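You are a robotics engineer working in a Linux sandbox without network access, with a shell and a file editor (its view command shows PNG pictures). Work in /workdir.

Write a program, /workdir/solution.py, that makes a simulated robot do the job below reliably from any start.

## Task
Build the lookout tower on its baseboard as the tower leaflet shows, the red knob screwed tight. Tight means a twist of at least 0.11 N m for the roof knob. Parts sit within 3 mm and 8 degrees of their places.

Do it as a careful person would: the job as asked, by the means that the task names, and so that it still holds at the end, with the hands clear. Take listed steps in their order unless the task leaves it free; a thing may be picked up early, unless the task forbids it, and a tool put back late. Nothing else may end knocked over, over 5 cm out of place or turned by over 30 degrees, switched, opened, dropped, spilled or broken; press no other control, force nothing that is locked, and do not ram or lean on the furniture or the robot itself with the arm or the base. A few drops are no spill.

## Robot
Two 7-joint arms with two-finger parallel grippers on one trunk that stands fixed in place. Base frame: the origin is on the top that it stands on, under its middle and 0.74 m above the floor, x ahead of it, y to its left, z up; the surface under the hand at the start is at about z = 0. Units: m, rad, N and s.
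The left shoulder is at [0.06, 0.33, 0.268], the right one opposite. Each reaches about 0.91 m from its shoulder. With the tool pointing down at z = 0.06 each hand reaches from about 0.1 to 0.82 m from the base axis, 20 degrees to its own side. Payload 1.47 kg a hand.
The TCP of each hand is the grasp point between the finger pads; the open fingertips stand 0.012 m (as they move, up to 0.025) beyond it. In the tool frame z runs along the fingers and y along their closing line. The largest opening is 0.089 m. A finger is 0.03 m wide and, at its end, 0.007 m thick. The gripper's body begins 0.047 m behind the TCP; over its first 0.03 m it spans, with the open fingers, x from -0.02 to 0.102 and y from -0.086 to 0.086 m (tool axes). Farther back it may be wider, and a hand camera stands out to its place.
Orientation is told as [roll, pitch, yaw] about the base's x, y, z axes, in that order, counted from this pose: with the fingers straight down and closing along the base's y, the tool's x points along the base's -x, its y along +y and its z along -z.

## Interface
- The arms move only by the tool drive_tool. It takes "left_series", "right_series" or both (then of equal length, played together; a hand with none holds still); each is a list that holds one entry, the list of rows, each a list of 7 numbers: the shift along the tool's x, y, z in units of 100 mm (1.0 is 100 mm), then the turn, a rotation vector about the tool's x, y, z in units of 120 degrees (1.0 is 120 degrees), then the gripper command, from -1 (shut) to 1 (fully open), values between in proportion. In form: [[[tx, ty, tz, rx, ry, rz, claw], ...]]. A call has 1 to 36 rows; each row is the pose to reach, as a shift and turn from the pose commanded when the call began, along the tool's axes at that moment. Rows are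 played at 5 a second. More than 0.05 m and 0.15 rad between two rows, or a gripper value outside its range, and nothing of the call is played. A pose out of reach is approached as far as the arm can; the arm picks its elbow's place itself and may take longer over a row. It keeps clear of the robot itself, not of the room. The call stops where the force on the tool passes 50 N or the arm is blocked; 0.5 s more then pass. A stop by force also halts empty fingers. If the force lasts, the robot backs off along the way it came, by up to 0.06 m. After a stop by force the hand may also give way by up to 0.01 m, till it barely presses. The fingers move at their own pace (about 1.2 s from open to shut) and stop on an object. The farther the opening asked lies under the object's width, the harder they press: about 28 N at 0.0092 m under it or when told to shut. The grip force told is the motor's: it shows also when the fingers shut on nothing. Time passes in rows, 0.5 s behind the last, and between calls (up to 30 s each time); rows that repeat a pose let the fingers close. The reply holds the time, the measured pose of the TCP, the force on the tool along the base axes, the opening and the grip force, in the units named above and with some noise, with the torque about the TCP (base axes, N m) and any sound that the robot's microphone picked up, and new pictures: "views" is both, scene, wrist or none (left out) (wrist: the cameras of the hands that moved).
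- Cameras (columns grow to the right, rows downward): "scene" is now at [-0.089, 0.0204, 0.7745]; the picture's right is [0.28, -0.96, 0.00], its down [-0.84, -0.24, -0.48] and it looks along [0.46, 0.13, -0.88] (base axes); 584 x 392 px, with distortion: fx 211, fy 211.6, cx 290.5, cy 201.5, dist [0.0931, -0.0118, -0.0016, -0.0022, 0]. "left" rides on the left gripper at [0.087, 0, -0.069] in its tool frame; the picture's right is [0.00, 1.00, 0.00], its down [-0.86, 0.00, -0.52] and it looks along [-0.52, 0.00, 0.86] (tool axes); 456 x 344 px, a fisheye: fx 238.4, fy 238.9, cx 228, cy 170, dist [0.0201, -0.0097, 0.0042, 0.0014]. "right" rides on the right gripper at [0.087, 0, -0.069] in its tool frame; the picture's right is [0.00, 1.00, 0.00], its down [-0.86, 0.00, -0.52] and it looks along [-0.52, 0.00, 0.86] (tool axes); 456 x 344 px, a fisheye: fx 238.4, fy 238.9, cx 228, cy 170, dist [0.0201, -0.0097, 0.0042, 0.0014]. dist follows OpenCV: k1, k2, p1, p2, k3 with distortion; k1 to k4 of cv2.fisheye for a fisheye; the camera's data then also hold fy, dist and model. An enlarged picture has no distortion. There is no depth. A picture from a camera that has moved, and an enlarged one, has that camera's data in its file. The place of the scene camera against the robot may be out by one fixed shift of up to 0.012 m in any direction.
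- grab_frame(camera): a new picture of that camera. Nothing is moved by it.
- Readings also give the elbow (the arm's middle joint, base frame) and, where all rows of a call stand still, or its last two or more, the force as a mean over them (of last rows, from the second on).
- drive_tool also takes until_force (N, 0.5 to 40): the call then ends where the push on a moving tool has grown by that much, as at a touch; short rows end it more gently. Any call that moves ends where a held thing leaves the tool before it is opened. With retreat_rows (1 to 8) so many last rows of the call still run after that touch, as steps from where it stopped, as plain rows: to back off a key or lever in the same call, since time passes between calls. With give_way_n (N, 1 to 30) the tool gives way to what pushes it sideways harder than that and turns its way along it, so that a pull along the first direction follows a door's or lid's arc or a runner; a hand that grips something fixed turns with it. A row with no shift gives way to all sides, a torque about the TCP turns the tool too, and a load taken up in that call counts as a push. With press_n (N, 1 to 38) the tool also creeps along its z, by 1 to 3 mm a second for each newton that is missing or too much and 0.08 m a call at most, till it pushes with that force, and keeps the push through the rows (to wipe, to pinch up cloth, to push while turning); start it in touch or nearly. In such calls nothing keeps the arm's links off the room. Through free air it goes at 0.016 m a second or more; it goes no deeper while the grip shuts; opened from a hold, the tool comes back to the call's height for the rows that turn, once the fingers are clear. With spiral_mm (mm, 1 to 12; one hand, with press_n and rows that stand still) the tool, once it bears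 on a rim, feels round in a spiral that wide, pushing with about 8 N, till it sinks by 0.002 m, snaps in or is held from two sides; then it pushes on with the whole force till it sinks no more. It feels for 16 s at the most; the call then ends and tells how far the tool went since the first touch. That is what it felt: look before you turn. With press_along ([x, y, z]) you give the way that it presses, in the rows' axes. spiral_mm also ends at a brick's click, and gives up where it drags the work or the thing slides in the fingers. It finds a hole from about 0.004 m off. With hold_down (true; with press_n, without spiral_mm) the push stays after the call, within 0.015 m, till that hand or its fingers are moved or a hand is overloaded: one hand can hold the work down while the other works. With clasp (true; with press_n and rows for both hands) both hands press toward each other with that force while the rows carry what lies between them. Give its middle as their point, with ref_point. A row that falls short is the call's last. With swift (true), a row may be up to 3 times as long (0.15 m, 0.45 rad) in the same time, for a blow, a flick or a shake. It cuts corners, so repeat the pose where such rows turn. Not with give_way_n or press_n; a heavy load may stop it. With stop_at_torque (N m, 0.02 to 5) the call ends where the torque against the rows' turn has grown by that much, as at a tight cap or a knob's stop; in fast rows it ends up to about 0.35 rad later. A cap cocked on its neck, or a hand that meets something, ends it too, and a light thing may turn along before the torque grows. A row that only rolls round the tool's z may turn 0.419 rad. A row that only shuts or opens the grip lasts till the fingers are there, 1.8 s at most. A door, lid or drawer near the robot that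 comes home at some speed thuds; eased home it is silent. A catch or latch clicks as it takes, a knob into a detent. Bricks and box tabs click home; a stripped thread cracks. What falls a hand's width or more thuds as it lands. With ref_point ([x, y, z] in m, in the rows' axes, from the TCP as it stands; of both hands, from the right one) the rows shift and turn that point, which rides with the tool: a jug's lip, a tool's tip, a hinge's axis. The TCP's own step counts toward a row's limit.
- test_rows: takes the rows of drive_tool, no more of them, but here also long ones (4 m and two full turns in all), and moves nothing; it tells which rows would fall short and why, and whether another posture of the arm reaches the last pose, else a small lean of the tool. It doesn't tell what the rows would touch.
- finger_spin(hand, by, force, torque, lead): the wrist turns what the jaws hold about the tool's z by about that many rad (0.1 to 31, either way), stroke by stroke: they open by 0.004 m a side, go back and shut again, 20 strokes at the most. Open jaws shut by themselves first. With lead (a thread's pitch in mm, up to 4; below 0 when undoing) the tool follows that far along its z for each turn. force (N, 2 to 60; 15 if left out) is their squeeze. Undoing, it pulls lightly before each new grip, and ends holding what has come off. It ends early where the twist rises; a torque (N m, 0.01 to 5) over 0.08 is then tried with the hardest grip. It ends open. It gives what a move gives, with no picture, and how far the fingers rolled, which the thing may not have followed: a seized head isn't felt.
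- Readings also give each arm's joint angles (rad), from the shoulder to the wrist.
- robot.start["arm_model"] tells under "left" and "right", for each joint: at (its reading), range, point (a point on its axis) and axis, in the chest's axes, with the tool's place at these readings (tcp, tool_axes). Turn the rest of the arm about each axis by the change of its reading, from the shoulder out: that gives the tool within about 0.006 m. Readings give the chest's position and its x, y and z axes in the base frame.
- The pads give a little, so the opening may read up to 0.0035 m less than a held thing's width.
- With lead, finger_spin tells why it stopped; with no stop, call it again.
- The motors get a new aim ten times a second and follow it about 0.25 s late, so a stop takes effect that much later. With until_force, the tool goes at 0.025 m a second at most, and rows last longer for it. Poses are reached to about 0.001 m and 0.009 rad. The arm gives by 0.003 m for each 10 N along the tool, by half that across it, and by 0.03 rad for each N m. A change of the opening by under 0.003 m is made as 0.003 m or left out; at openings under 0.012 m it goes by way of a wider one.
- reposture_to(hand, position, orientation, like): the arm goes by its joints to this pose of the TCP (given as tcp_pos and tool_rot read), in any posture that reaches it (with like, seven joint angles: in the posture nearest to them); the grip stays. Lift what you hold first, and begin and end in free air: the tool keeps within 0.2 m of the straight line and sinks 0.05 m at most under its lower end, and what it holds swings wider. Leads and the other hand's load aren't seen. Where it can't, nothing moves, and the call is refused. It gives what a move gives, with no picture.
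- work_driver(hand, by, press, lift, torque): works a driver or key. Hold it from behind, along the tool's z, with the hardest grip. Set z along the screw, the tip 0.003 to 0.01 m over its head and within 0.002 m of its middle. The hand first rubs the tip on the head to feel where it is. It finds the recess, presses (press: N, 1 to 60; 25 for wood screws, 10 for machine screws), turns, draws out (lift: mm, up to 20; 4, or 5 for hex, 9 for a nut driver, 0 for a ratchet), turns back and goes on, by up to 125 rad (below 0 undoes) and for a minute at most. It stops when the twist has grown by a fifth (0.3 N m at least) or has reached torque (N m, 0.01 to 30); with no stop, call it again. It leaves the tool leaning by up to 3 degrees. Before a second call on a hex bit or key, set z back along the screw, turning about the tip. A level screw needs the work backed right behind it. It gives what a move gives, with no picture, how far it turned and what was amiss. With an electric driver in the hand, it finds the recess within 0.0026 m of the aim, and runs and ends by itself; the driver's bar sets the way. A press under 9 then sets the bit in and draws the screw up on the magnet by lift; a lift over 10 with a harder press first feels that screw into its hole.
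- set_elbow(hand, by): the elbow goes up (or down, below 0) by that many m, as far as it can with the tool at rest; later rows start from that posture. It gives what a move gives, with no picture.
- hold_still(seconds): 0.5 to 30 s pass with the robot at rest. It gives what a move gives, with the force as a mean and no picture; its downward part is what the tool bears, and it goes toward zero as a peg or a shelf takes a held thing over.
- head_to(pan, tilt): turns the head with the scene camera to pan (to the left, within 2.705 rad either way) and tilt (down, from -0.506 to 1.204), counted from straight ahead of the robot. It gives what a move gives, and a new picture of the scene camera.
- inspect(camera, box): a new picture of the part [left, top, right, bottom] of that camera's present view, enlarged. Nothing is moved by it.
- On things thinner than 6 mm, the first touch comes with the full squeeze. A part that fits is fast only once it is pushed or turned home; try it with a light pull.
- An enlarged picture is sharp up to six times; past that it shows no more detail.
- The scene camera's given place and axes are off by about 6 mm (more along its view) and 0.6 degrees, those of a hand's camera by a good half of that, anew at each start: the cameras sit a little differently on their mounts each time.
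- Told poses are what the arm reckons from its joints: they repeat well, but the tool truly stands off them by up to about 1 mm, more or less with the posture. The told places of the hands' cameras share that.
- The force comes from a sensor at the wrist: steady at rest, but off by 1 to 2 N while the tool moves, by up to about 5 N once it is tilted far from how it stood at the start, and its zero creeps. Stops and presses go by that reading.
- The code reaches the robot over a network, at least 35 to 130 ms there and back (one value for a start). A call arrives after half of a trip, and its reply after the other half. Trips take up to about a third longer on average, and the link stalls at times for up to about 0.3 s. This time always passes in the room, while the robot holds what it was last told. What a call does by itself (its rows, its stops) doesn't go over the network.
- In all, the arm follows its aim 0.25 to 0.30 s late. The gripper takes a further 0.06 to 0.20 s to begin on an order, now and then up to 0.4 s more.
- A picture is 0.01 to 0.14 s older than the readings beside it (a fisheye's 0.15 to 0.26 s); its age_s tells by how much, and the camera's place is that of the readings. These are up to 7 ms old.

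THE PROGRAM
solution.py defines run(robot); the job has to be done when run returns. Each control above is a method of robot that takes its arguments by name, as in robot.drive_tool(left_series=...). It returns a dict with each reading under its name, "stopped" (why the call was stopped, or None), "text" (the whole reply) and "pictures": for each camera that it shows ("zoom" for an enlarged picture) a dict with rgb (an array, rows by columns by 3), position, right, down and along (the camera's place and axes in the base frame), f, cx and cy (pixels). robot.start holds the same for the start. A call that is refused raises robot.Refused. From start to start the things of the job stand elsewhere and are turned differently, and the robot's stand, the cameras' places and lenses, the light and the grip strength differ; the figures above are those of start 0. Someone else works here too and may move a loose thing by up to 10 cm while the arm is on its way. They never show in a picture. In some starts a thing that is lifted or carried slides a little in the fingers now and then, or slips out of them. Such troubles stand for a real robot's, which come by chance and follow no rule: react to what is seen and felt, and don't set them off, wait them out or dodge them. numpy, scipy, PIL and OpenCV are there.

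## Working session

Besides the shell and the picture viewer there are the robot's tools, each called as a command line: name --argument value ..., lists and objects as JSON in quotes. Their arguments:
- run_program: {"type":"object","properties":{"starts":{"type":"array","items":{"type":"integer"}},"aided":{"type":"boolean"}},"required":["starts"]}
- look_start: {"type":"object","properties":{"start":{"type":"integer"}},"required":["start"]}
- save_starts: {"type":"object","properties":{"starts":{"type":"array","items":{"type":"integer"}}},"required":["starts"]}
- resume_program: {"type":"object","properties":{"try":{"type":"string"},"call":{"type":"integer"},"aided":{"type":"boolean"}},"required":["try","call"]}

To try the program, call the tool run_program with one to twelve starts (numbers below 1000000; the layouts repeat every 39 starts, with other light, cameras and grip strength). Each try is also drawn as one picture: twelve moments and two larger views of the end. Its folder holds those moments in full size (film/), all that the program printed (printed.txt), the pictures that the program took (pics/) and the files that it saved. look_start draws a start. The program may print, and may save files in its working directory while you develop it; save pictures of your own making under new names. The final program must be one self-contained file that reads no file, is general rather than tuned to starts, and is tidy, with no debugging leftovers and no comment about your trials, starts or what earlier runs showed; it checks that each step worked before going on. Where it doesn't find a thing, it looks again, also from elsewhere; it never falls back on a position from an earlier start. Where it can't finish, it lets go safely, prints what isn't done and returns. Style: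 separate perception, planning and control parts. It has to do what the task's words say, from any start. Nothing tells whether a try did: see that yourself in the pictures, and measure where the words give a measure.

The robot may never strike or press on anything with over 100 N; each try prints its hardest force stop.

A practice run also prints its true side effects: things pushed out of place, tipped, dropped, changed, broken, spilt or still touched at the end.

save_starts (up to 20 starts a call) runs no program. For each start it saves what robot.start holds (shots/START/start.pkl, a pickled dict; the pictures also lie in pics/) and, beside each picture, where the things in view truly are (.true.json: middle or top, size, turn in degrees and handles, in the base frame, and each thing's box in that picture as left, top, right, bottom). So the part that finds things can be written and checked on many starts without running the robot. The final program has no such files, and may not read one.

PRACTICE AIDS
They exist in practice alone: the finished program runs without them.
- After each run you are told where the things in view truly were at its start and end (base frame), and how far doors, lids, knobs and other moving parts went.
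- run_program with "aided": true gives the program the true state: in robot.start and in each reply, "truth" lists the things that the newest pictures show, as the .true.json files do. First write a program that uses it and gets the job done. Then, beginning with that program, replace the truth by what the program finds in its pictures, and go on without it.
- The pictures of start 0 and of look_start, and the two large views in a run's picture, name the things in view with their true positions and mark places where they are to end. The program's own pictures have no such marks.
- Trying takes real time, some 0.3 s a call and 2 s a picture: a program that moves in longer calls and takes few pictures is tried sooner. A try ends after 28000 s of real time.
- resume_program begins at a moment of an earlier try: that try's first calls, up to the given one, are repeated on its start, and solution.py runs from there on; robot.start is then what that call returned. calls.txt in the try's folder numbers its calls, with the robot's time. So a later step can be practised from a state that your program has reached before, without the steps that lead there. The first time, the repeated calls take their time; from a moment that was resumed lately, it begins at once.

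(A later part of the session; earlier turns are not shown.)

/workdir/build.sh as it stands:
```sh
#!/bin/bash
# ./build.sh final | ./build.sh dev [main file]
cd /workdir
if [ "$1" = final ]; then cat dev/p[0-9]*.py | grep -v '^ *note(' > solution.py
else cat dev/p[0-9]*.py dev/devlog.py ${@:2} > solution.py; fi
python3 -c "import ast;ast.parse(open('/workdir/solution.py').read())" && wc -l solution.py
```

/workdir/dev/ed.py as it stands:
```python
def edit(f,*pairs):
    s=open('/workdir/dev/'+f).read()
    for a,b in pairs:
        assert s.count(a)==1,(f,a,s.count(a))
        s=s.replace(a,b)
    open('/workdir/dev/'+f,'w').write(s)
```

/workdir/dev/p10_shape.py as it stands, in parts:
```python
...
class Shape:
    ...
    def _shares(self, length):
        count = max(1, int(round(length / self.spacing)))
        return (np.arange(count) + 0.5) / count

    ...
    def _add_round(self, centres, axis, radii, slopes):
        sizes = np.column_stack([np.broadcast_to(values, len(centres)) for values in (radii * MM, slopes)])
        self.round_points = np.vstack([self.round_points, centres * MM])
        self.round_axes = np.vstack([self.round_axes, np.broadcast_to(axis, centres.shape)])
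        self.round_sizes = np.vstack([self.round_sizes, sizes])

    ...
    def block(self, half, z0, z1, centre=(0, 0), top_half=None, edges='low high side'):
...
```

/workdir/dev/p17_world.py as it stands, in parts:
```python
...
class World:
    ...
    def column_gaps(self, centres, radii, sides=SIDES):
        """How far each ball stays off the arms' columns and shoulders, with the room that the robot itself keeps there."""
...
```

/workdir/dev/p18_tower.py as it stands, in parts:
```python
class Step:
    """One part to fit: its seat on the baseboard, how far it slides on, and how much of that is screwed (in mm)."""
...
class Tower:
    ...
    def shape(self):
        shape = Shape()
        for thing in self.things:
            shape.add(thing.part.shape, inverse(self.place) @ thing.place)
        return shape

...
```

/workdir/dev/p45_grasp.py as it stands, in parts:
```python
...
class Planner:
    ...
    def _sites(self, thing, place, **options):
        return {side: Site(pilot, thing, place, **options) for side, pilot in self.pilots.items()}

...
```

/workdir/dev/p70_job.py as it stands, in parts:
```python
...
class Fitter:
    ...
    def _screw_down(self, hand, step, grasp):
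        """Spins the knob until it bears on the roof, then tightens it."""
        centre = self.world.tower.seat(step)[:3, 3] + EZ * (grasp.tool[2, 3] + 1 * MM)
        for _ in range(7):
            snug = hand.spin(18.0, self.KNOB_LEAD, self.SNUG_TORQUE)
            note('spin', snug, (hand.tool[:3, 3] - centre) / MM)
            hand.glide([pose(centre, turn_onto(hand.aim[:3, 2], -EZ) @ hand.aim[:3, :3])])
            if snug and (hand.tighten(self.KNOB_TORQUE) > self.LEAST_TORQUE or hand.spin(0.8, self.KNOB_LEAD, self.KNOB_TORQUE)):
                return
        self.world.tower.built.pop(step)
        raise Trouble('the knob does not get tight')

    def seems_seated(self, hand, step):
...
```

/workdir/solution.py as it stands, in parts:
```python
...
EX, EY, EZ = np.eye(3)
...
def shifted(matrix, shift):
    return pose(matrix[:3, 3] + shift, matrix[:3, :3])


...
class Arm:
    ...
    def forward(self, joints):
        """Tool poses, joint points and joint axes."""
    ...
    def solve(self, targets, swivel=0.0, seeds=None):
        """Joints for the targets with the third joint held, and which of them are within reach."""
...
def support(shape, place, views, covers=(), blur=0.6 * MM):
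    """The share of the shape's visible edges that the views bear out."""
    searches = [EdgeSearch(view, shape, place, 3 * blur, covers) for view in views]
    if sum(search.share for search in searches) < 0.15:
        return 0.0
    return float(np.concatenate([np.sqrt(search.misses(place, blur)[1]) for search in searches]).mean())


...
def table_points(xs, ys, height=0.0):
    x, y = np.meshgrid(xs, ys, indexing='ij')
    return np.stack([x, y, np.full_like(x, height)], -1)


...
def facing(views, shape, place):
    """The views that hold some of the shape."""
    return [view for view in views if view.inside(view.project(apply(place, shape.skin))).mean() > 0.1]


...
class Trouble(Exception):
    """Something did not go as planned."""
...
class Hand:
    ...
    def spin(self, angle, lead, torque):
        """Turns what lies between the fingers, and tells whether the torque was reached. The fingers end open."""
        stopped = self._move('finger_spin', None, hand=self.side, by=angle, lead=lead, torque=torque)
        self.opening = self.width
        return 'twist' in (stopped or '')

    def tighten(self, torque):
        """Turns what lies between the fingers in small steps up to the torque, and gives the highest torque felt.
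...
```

```bash
sleep 570; cat /tmp/noise0.txt /tmp/noise1.txt | grep -v "knob x3$" | awk 'NF>3'; cat /tmp/noise?.txt | wc -l; cd /workdir; awk 'length>130 {print FILENAME": "FNR": "length}' dev/p*.py | grep -v xxxx | head -0; awk 'length>130' solution.py
```

```text
1 37 70s ladder x3
2 37 62s ladder x3
89
            self._add_round(a + np.outer(shares, b - a), axis, radius + (end_radius - radius) * shares, (end_radius - radius) / length)
    shape = Shape().block((74.45, 84.42), 0, 19.5, edges='high').block((74, 84), 19.5, BOARD_TOP - 0.8, top_half=(72, 82), edges='')
    grasps = [Grasp((0, 0, 80), 14, lean, cost=cost, fits=True) for lean, cost in ((0, 0), (-15, 0.4), (15, 0.5), (-30, 1), (30, 1.4))]
        grasps += [Grasp((0, 0, 30), 28, sign * lean, 6.8 * cos - x * sin, sign * (x * cos + 6.8 * sin - 15), cost=1.0) for sign in (1, -1)]
    grasps += [Grasp((17, 0, height), 9, lean, 9, cost=0.6) for lean in (0, 30, 45, 60, 75, 90, -30, -45, -60) for height in (110, 75)]
        hidden = (self.column_gaps(eye + np.linspace(0, 1, 12)[:, None] * (target - eye), 0.0) < -0.013).any() | np.zeros(len(points), bool)
STEPS = [Step(f'leg {k + 1}', LEG, (a * LEG_SPREAD, TOWER_AXIS + b * LEG_SPREAD, BOARD_TOP), 14) for k, (a, b) in enumerate(QUADRANTS)]
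STEPS += [Step('brace frame', FRAME, (0, TOWER_AXIS, BOARD_TOP + LEG_SHOULDER), 67), Step('platform', PLATFORM, (0, TOWER_AXIS, DECK_LEVEL), 10.5)]
            if known and (len(facing(views, part.shape, known[0])) < 2 or support(part.shape, known[0], views, blur=1.5 * MM) > 0.45):
                (np.linalg.norm(hand - world.arms[self.other_side].shoulder, axis=2) - self.HAND_RADII).min(1) - self.SHOULDER_BULGE,
            solved, reached = self.arm.solve([shifted(self.arm.forward(swung)[0][0], EZ * lift) for lift in (0.06, 0.15)], seeds=swung)
        sidesteps = [length * sides[(room.argmax() + k) % 16] for length, k in ((0, 0), (0.08, 0), (0.04, 0), (0.06, -2), (0.06, 2))]
        spots = table_points(np.arange(0.14, 0.43, 0.02), np.arange(world.table_edge + 0.15, world.wall - 0.15, 0.02)).reshape(-1, 3)
                now, without = (any(site.hold(grasp) for site in self._sites(thing, place, skip=skip).values() for grasp in grasps)
```

```bash
cd /workdir; python3 - <<'E'
import ast,collections,re
src=open('solution.py').read(); t=ast.parse(src)
words=collections.Counter(re.findall(r'[A-Za-z_]\w*',src))
for n in ast.walk(t):
    if isinstance(n,(ast.FunctionDef,ast.ClassDef)) and words[n.name]<2: print('unused def',n.name)
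    if isinstance(n,ast.FunctionDef):
        st={x.id for x in ast.walk(n) if isinstance(x,ast.Name) and isinstance(x.ctx,ast.Store)}|{a.arg for a in n.args.args}
        ld={x.id for x in ast.walk(n) if isinstance(x,ast.Name) and isinstance(x.ctx,ast.Load)}
        u=st-ld-{'_','self'}
        if u: print('unused local',n.name,u)
    if isinstance(n,ast.Attribute) and isinstance(n.ctx,ast.Store) and words[n.attr]<2: print('unused attr',n.attr)
    if isinstance(n,ast.Name) and isinstance(n.ctx,ast.Store) and words[n.id]<2: print('unused name',n.id)
E
cat dev/p17_world.py dev/p18_tower.py; grep -n -B6 -A3 "_add_round(a" dev/p10_shape.py; grep -n -B4 -A3 "SHOULDER_BULGE,$\|for lift in (0.06" dev/p40_pilot.py
```

```text
unused def run

SIDES = ('left', 'right')
FAR = 0.06
AIR = 0.022


class Thing:
    """A part, board or leaflet, and where it is believed to be."""

    def __init__(self, part, place, margin=0.0):
        self.part, self.place, self.margin = part, place, margin
        self.examined = False

    @property
    def middle(self):
        return apply(self.place, self.part.shape.middle)

    @property
    def cover(self):
        return self.part.shape, self.place, self.margin + 1.0 * MM

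    def gaps(self, centres, radii):
        """How far each ball stays off this thing, up to FAR."""
        local = apply(inverse(self.place), centres)
        low, high = self.part.shape.bounds
        distances = np.linalg.norm(np.maximum(np.maximum(low - local, local - high), 0), axis=-1)
        near = distances - radii - self.margin < FAR
        if near.any():
            from_solids = self.part.shape.distance(local[near])
            distances[near] = np.where(distances[near] > 0, np.maximum(from_solids, distances[near]), from_solids)
        return np.minimum(distances - radii - self.margin, FAR)


class World:
    """The room, the things on the table and the two arms.

    The whole back strip of the table is kept clear of until the leaflets that stand there have been measured.
    """

    TABLE_WIDTH = 1.2
    BACK_WALL = 0.70
    TALLEST = 0.16

    def __init__(self, start, wall):
        chest = pose(start['chest position'], np.array(start['chest axes']).T)
        self.arms = {side: Arm(start['arm_model'][side], chest) for side in SIDES}
        self.wall, self.wall_doubt = wall, 0.03
        self.leaflets = [Thing(BACK_STRIP, pose((self.BACK_WALL - 0.125, wall - self.TABLE_WIDTH / 2, 0)), 0.012)]
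        self.boards, self.parts = [], []
        self.tower = self.held = None
        self.places_in_doubt = []

    @property
    def table_edge(self):
        """The y at which the table ends on the right, under the rim of a higher bench."""
        return self.wall - self.TABLE_WIDTH

    @property
    def things(self):
        return self.leaflets + self.boards + self.parts

    @property
    def loose(self):
        return [thing for thing in self.parts if thing not in self.tower.things]

    @property
    def missing(self):
        known = collections.Counter(thing.part for thing in [*self.parts, self.held] if thing)
        return list((collections.Counter(KIT) - known).elements())

    def lift(self, thing):
        self.parts.remove(thing)
        self.held = thing

    def set_down(self, place):
        self.held.place, self.held.examined = place, False
        self.parts.append(self.held)
        self.held = None

    def lose_held(self, point):
        self.places_in_doubt.append(point)
        self.held, self.tower.in_doubt = None, True

    def forget(self, thing):
        """Gives up the belief in where a part is; it has to be looked for again."""
        self.parts.remove(thing)
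        self.places_in_doubt.append(thing.middle)

    def level_at(self, points):
        """The height of the table, board or baseboard under these points."""
        points = np.asarray(points, float) * [1, 1, 0]
        level = np.zeros(points.shape[:-1])
        tops = [(board, PARTS_BOARD_TOP) for board in self.boards] + ([(self.tower.baseboard, BOARD_TOP)] if self.tower else [])
        for board, top in tops:
            inside = board.part.shape.distance(apply(inverse(board.place), points.reshape(-1, 3)) + EZ * 4 * MM) < 0
            level[inside.reshape(level.shape)] = top * MM
        return level

    def floor_gaps(self, centres, radii):
        """How far each ball stays off the table and the boards."""
        gaps = np.minimum(centres[..., 2] - radii, FAR)
        for board in self.boards:
            gaps = np.minimum(gaps, board.gaps(centres, radii))
        return gaps

    def room_gaps(self, centres, radii):
        """How far each ball stays off the walls, the bench and the head's pole."""
        x, y, z = np.moveaxis(centres, -1, 0)
        bench = [np.maximum(y - self.table_edge - self.wall_doubt - rim, z - top) for rim, top in ((0.035, 0.145), (0.015, 0.22))]
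        pole = np.hypot(x, y) - np.interp(z, [0.3, 0.4], [0.065, 0.08])
        return np.minimum.reduce([self.wall - self.wall_doubt - y, self.BACK_WALL - x, *bench, pole]) - radii

    def column_gaps(self, centres, radii, sides=SIDES):
        """How far each ball stays off the arms' columns and shoulders, with the room that the robot itself keeps there."""
        gaps = np.full(centres.shape[:-1], FAR)
        for side in sides:
            shoulder = self.arms[side].shoulder
            column = np.maximum(np.linalg.norm(centres[..., :2] - shoulder[:2], axis=-1) - 0.079, centres[..., 2] - shoulder[2])
            gaps = np.minimum(gaps, np.minimum(column, np.linalg.norm(centres - shoulder, axis=-1) - 0.095) - radii)
        return gaps

    def thing_gaps(self, centres, radii, skip=()):
        gaps = np.full(centres.shape[:-1], FAR)
        for thing in self.leaflets + self.parts:
            if thing not in skip:
                gaps = np.minimum(gaps, thing.gaps(centres, radii))
        return gaps

    def covers(self, point, skip=()):
        """The things that may hide something near the point."""
        return [thing.cover for thing in self.leaflets + self.parts
                if thing not in skip and thing.part is not BASEBOARD
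                and np.linalg.norm(thing.middle - point) < thing.part.shape.radius + 0.25]

    def blocked_share(self, eye, target, aim=None, skip=()):
        """How much of the thing aimed at, or else of the target, is hidden from eye."""
        points = target[None] if aim is None else apply(aim.place, aim.part.shape.skin[::8])
        hidden = (self.column_gaps(eye + np.linspace(0, 1, 12)[:, None] * (target - eye), 0.0) < -0.013).any() | np.zeros(len(points), bool)
        for shape, place, _ in self.covers(target, [aim, *skip]) if aim else ():
            hidden |= shape.hides(apply(inverse(place), eye), apply(inverse(place), points))
        return hidden.mean()

    def gaps(self, centres, radii, skip=()):
        """How far each row of balls stays off the floor, the room, the arms' columns and the things."""
        return np.stack([self.floor_gaps(centres, radii), self.room_gaps(centres, radii),
                         self.column_gaps(centres, radii), self.thing_gaps(centres, radii, skip)], -1).min(-2)


def links_shape(arm, joints):
    """The column and the first links of an arm, as far as they stand in a camera's way."""
    stations = np.vstack([arm.shoulder * [1, 1, 0], arm.shoulder, arm.balls(joints)[0][0, [1, 3, 7]]]) / MM
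    shape = Shape()
    for a, b, radius in zip(stations, stations[1:], (66, 70, 70, 50)):
        shape.rod(a, b + 40 * unit(b - a), radius, edges='')
    return shape


class Step:
    """One part to fit: its seat on the baseboard, how far it slides on, and how much of that is screwed (in mm)."""

    def __init__(self, label, part, seat, slide, thread=0.0):
        self.label, self.part = label, part
        self.seat, self.slide, self.thread = pose(np.array(seat) * MM), slide * MM, thread * MM


TOLERANCE = 2.5 * MM
DECK_LEVEL = BOARD_TOP + LEG_TOP
STEPS = [Step(f'leg {k + 1}', LEG, (a * LEG_SPREAD, TOWER_AXIS + b * LEG_SPREAD, BOARD_TOP), 14) for k, (a, b) in enumerate(QUADRANTS)]
STEPS += [Step('brace frame', FRAME, (0, TOWER_AXIS, BOARD_TOP + LEG_SHOULDER), 67), Step('platform', PLATFORM, (0, TOWER_AXIS, DECK_LEVEL), 10.5)]
STEPS += [Step(part.name, part, (0, TOWER_AXIS, DECK_LEVEL + height), SCREW_TOP - height, thread) for part, height, thread in
          ((ROOM, DECK, 0), (ROOF, DECK + ROOM_HEIGHT, 0), (KNOB, DECK + ROOM_HEIGHT + ROOF_HEIGHT, 8.5))]
STEPS += [Step('ladder', LADDER, (0, -52.9, BOARD_TOP), 10)]
KNOB_STEP = STEPS[-2]


class Tower:
    """The baseboard and what is built on it so far."""

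    def __init__(self, baseboard):
        self.baseboard = baseboard
        self.built = {}
        self.in_doubt = False

    @property
    def place(self):
        return self.baseboard.place

    @property
    def things(self):
        return [self.baseboard, *self.built.values()]

    @property
    def steps_left(self):
        return [step for step in STEPS if step not in self.built]

    @property
    def shape(self):
        shape = Shape()
        for thing in self.things:
            shape.add(thing.part.shape, inverse(self.place) @ thing.place)
        return shape

    def move_to(self, place):
        change = place @ inverse(self.place)
        for thing in self.things:
            thing.place = change @ thing.place

    def seat(self, step):
        return self.place @ step.seat

    def bears(self, step, thing):
        """Whether a loose part is on the step's seat, or on the thread over it."""
        rise = np.clip(thing.place[2, 3] - self.seat(step)[2, 3], 0, step.thread)
        return thing.part is step.part and step.part.mismatch(thing.place, shifted(self.seat(step), EZ * rise)) < TOLERANCE

    def perches(self):
        """Points on and about the tower on which a part may have stuck or landed."""
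        across, up = np.arange(-56, 57, 4) * MM, np.arange(BOARD_TOP * MM, self.shape.bounds[1, 2] + 0.01, 0.005)
        return apply(self.place @ pose(EY * TOWER_AXIS * MM), list(itertools.product(across, across, up)))
89-        if 'low' in edges:
90-            self.circle(a, radius, axis)
91-        if 'high' in edges:
92-            self.circle(b, end_radius, axis)
93-        if 'side' in edges:
94-            shares = self._shares(length)
95:            self._add_round(a + np.outer(shares, b - a), axis, radius + (end_radius - radius) * shares, (end_radius - radius) / length)
96-        return self
97-
98-    def turned(self, profile):
63-        hand = carried(self.arm.forward(joints)[0], self.HAND_CENTRES)
64-        outer = np.s_[:, 4:]
65-        gaps = [world.room_gaps(centres, radii).min(1), world.floor_gaps(centres, radii).min(1),
66-                world.thing_gaps(centres, radii).min(1), world.column_gaps(centres, radii, [self.other_side]).min(1),
67:                (np.linalg.norm(hand - world.arms[self.other_side].shoulder, axis=2) - self.HAND_RADII).min(1) - self.SHOULDER_BULGE,
68-                world.column_gaps(centres[outer], radii[4:], [self.side]).min(1) + 0.012,
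69-                ball_gaps(hand, self.HAND_RADII, centres[:, :2], radii[:2]) + AIR]
70-        if self.other_joints is not None:
--
126-            solved, reached = self.arm.solve(targets, seeds=joints)
127-            vias += list(solved[reached])
128-        for joints, swing in itertools.product((start, goal), (-0.9, -0.4, 0.4, 0.9)):
129-            swung = joints + swing * np.eye(7)[0]
130:            solved, reached = self.arm.solve([shifted(self.arm.forward(swung)[0][0], EZ * lift) for lift in (0.06, 0.15)], seeds=swung)
131-            vias += list(solved[reached])
132-        return vias
133-
```

```bash
cd /workdir/dev; python3 - <<'E'
from ed import edit
edit('p10_shape.py',
("""            shares = self._shares(length)
            self._add_round(a + np.outer(shares, b - a), axis, radius + (end_radius - radius) * shares, (end_radius - radius) / length)
""","""            shares, flare = self._shares(length), end_radius - radius
            self._add_round(a + np.outer(shares, b - a), axis, radius + flare * shares, flare / length)
"""))
edit('p15_parts.py',
("""0, 19.5, edges='high').block((74, 84), 19.5,""","""0, 19.5, edges='high')\n    shape.block((74, 84), 19.5,"""),
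("""cost=cost, fits=True) for lean, cost in ((0, 0), (-15, 0.4)""","""cost=cost, fits=True)\n              for lean, cost in ((0, 0), (-15, 0.4)"""),
("""- 15), cost=1.0) for sign in (1, -1)]""","""- 15), cost=1.0)\n                   for sign in (1, -1)]"""),
("""9, lean, 9, cost=0.6) for lean in""","""9, lean, 9, cost=0.6)\n               for lean in"""))
edit('p17_world.py',
("""        hidden = (self.column_gaps(eye + np.linspace(0, 1, 12)[:, None] * (target - eye), 0.0) < -0.013).any() | np.zeros(len(points), bool)
""","""        sight_line = eye + np.linspace(0, 1, 12)[:, None] * (target - eye)
        hidden = np.full(len(points), (self.column_gaps(sight_line, 0.0) < -0.013).any())
"""))
edit('p18_tower.py',
("BOARD_TOP), 14) for k, (a, b)","BOARD_TOP), 14)\n         for k, (a, b)"),
("LEG_SHOULDER), 67), Step(","LEG_SHOULDER), 67),\n          Step("))
edit('p30_stock.py',
("""            if known and (len(facing(views, part.shape, known[0])) < 2 or support(""","""            if known and (len(facing(views, part.shape, known[0])) < 2\n                          or support("""))
edit('p40_pilot.py',
("""        outer = np.s_[:, 4:]
""","""        outer = np.s_[:, 4:]
        to_shoulder = np.linalg.norm(hand - world.arms[self.other_side].shoulder, axis=2)
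"""),
("(np.linalg.norm(hand - world.arms[self.other_side].shoulder, axis=2) - self.HAND_RADII).min(1)","(to_shoulder - self.HAND_RADII).min(1)"),
("""            solved, reached = self.arm.solve([shifted(self.arm.forward(swung)[0][0], EZ * lift) for lift in (0.06, 0.15)], seeds=swung)
""","""            targets = [shifted(self.arm.forward(swung)[0][0], EZ * lift) for lift in (0.06, 0.15)]
            solved, reached = self.arm.solve(targets, seeds=swung)
"""))
edit('p45_grasp.py',
("% 16] for length, k in","% 16]\n                     for length, k in"),
("""        spots = table_points(np.arange(0.14, 0.43, 0.02), np.arange(world.table_edge + 0.15, world.wall - 0.15, 0.02)).reshape(-1, 3)
""","""        ahead, across = np.arange(0.14, 0.43, 0.02), np.arange(world.table_edge + 0.15, world.wall - 0.15, 0.02)
        spots = table_points(ahead, across).reshape(-1, 3)
"""),
("""self._sites(thing, place, skip=skip).values() for grasp in grasps)
                                for skip in ((), [other]))""","""self._sites(thing, place, skip=skip).values()
                                    for grasp in grasps) for skip in ((), [other]))"""))
edit('p70_job.py',
("""            if snug and (hand.tighten(self.KNOB_TORQUE) > self.LEAST_TORQUE or hand.spin(0.8, self.KNOB_LEAD, self.KNOB_TORQUE)):
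                return
        self.world.tower.built.pop(step)
        raise Trouble('the knob does not get tight')
""","""            if snug and self._tighten(hand):
                return
        self.world.tower.built.pop(step)
        raise Trouble('the knob does not get tight')

    def _tighten(self, hand):
        \"\"\"Tightens the snug knob in measured steps, else with the hardest grip; tells whether it is tight.\"\"\"
        torque = hand.tighten(self.KNOB_TORQUE)
        print(f'The knob took a twist of {torque:.2f} N m.')
        return torque > self.LEAST_TORQUE or hand.spin(0.8, self.KNOB_LEAD, self.KNOB_TORQUE)
"""))
E
cd ..; ./build.sh final; awk 'length>130' solution.py; diff dev/solution_032.py solution.py | grep -c '^[<>]'; sleep 400; cat /tmp/noise0.txt /tmp/noise1.txt | grep -v "knob x3$" | awk 'NF>3'; cat /tmp/noise?.txt | wc -l
```

```text
2712 solution.py
52
1 37 70s ladder x3
2 37 62s ladder x3
3 37 70s ladder x3
104
```

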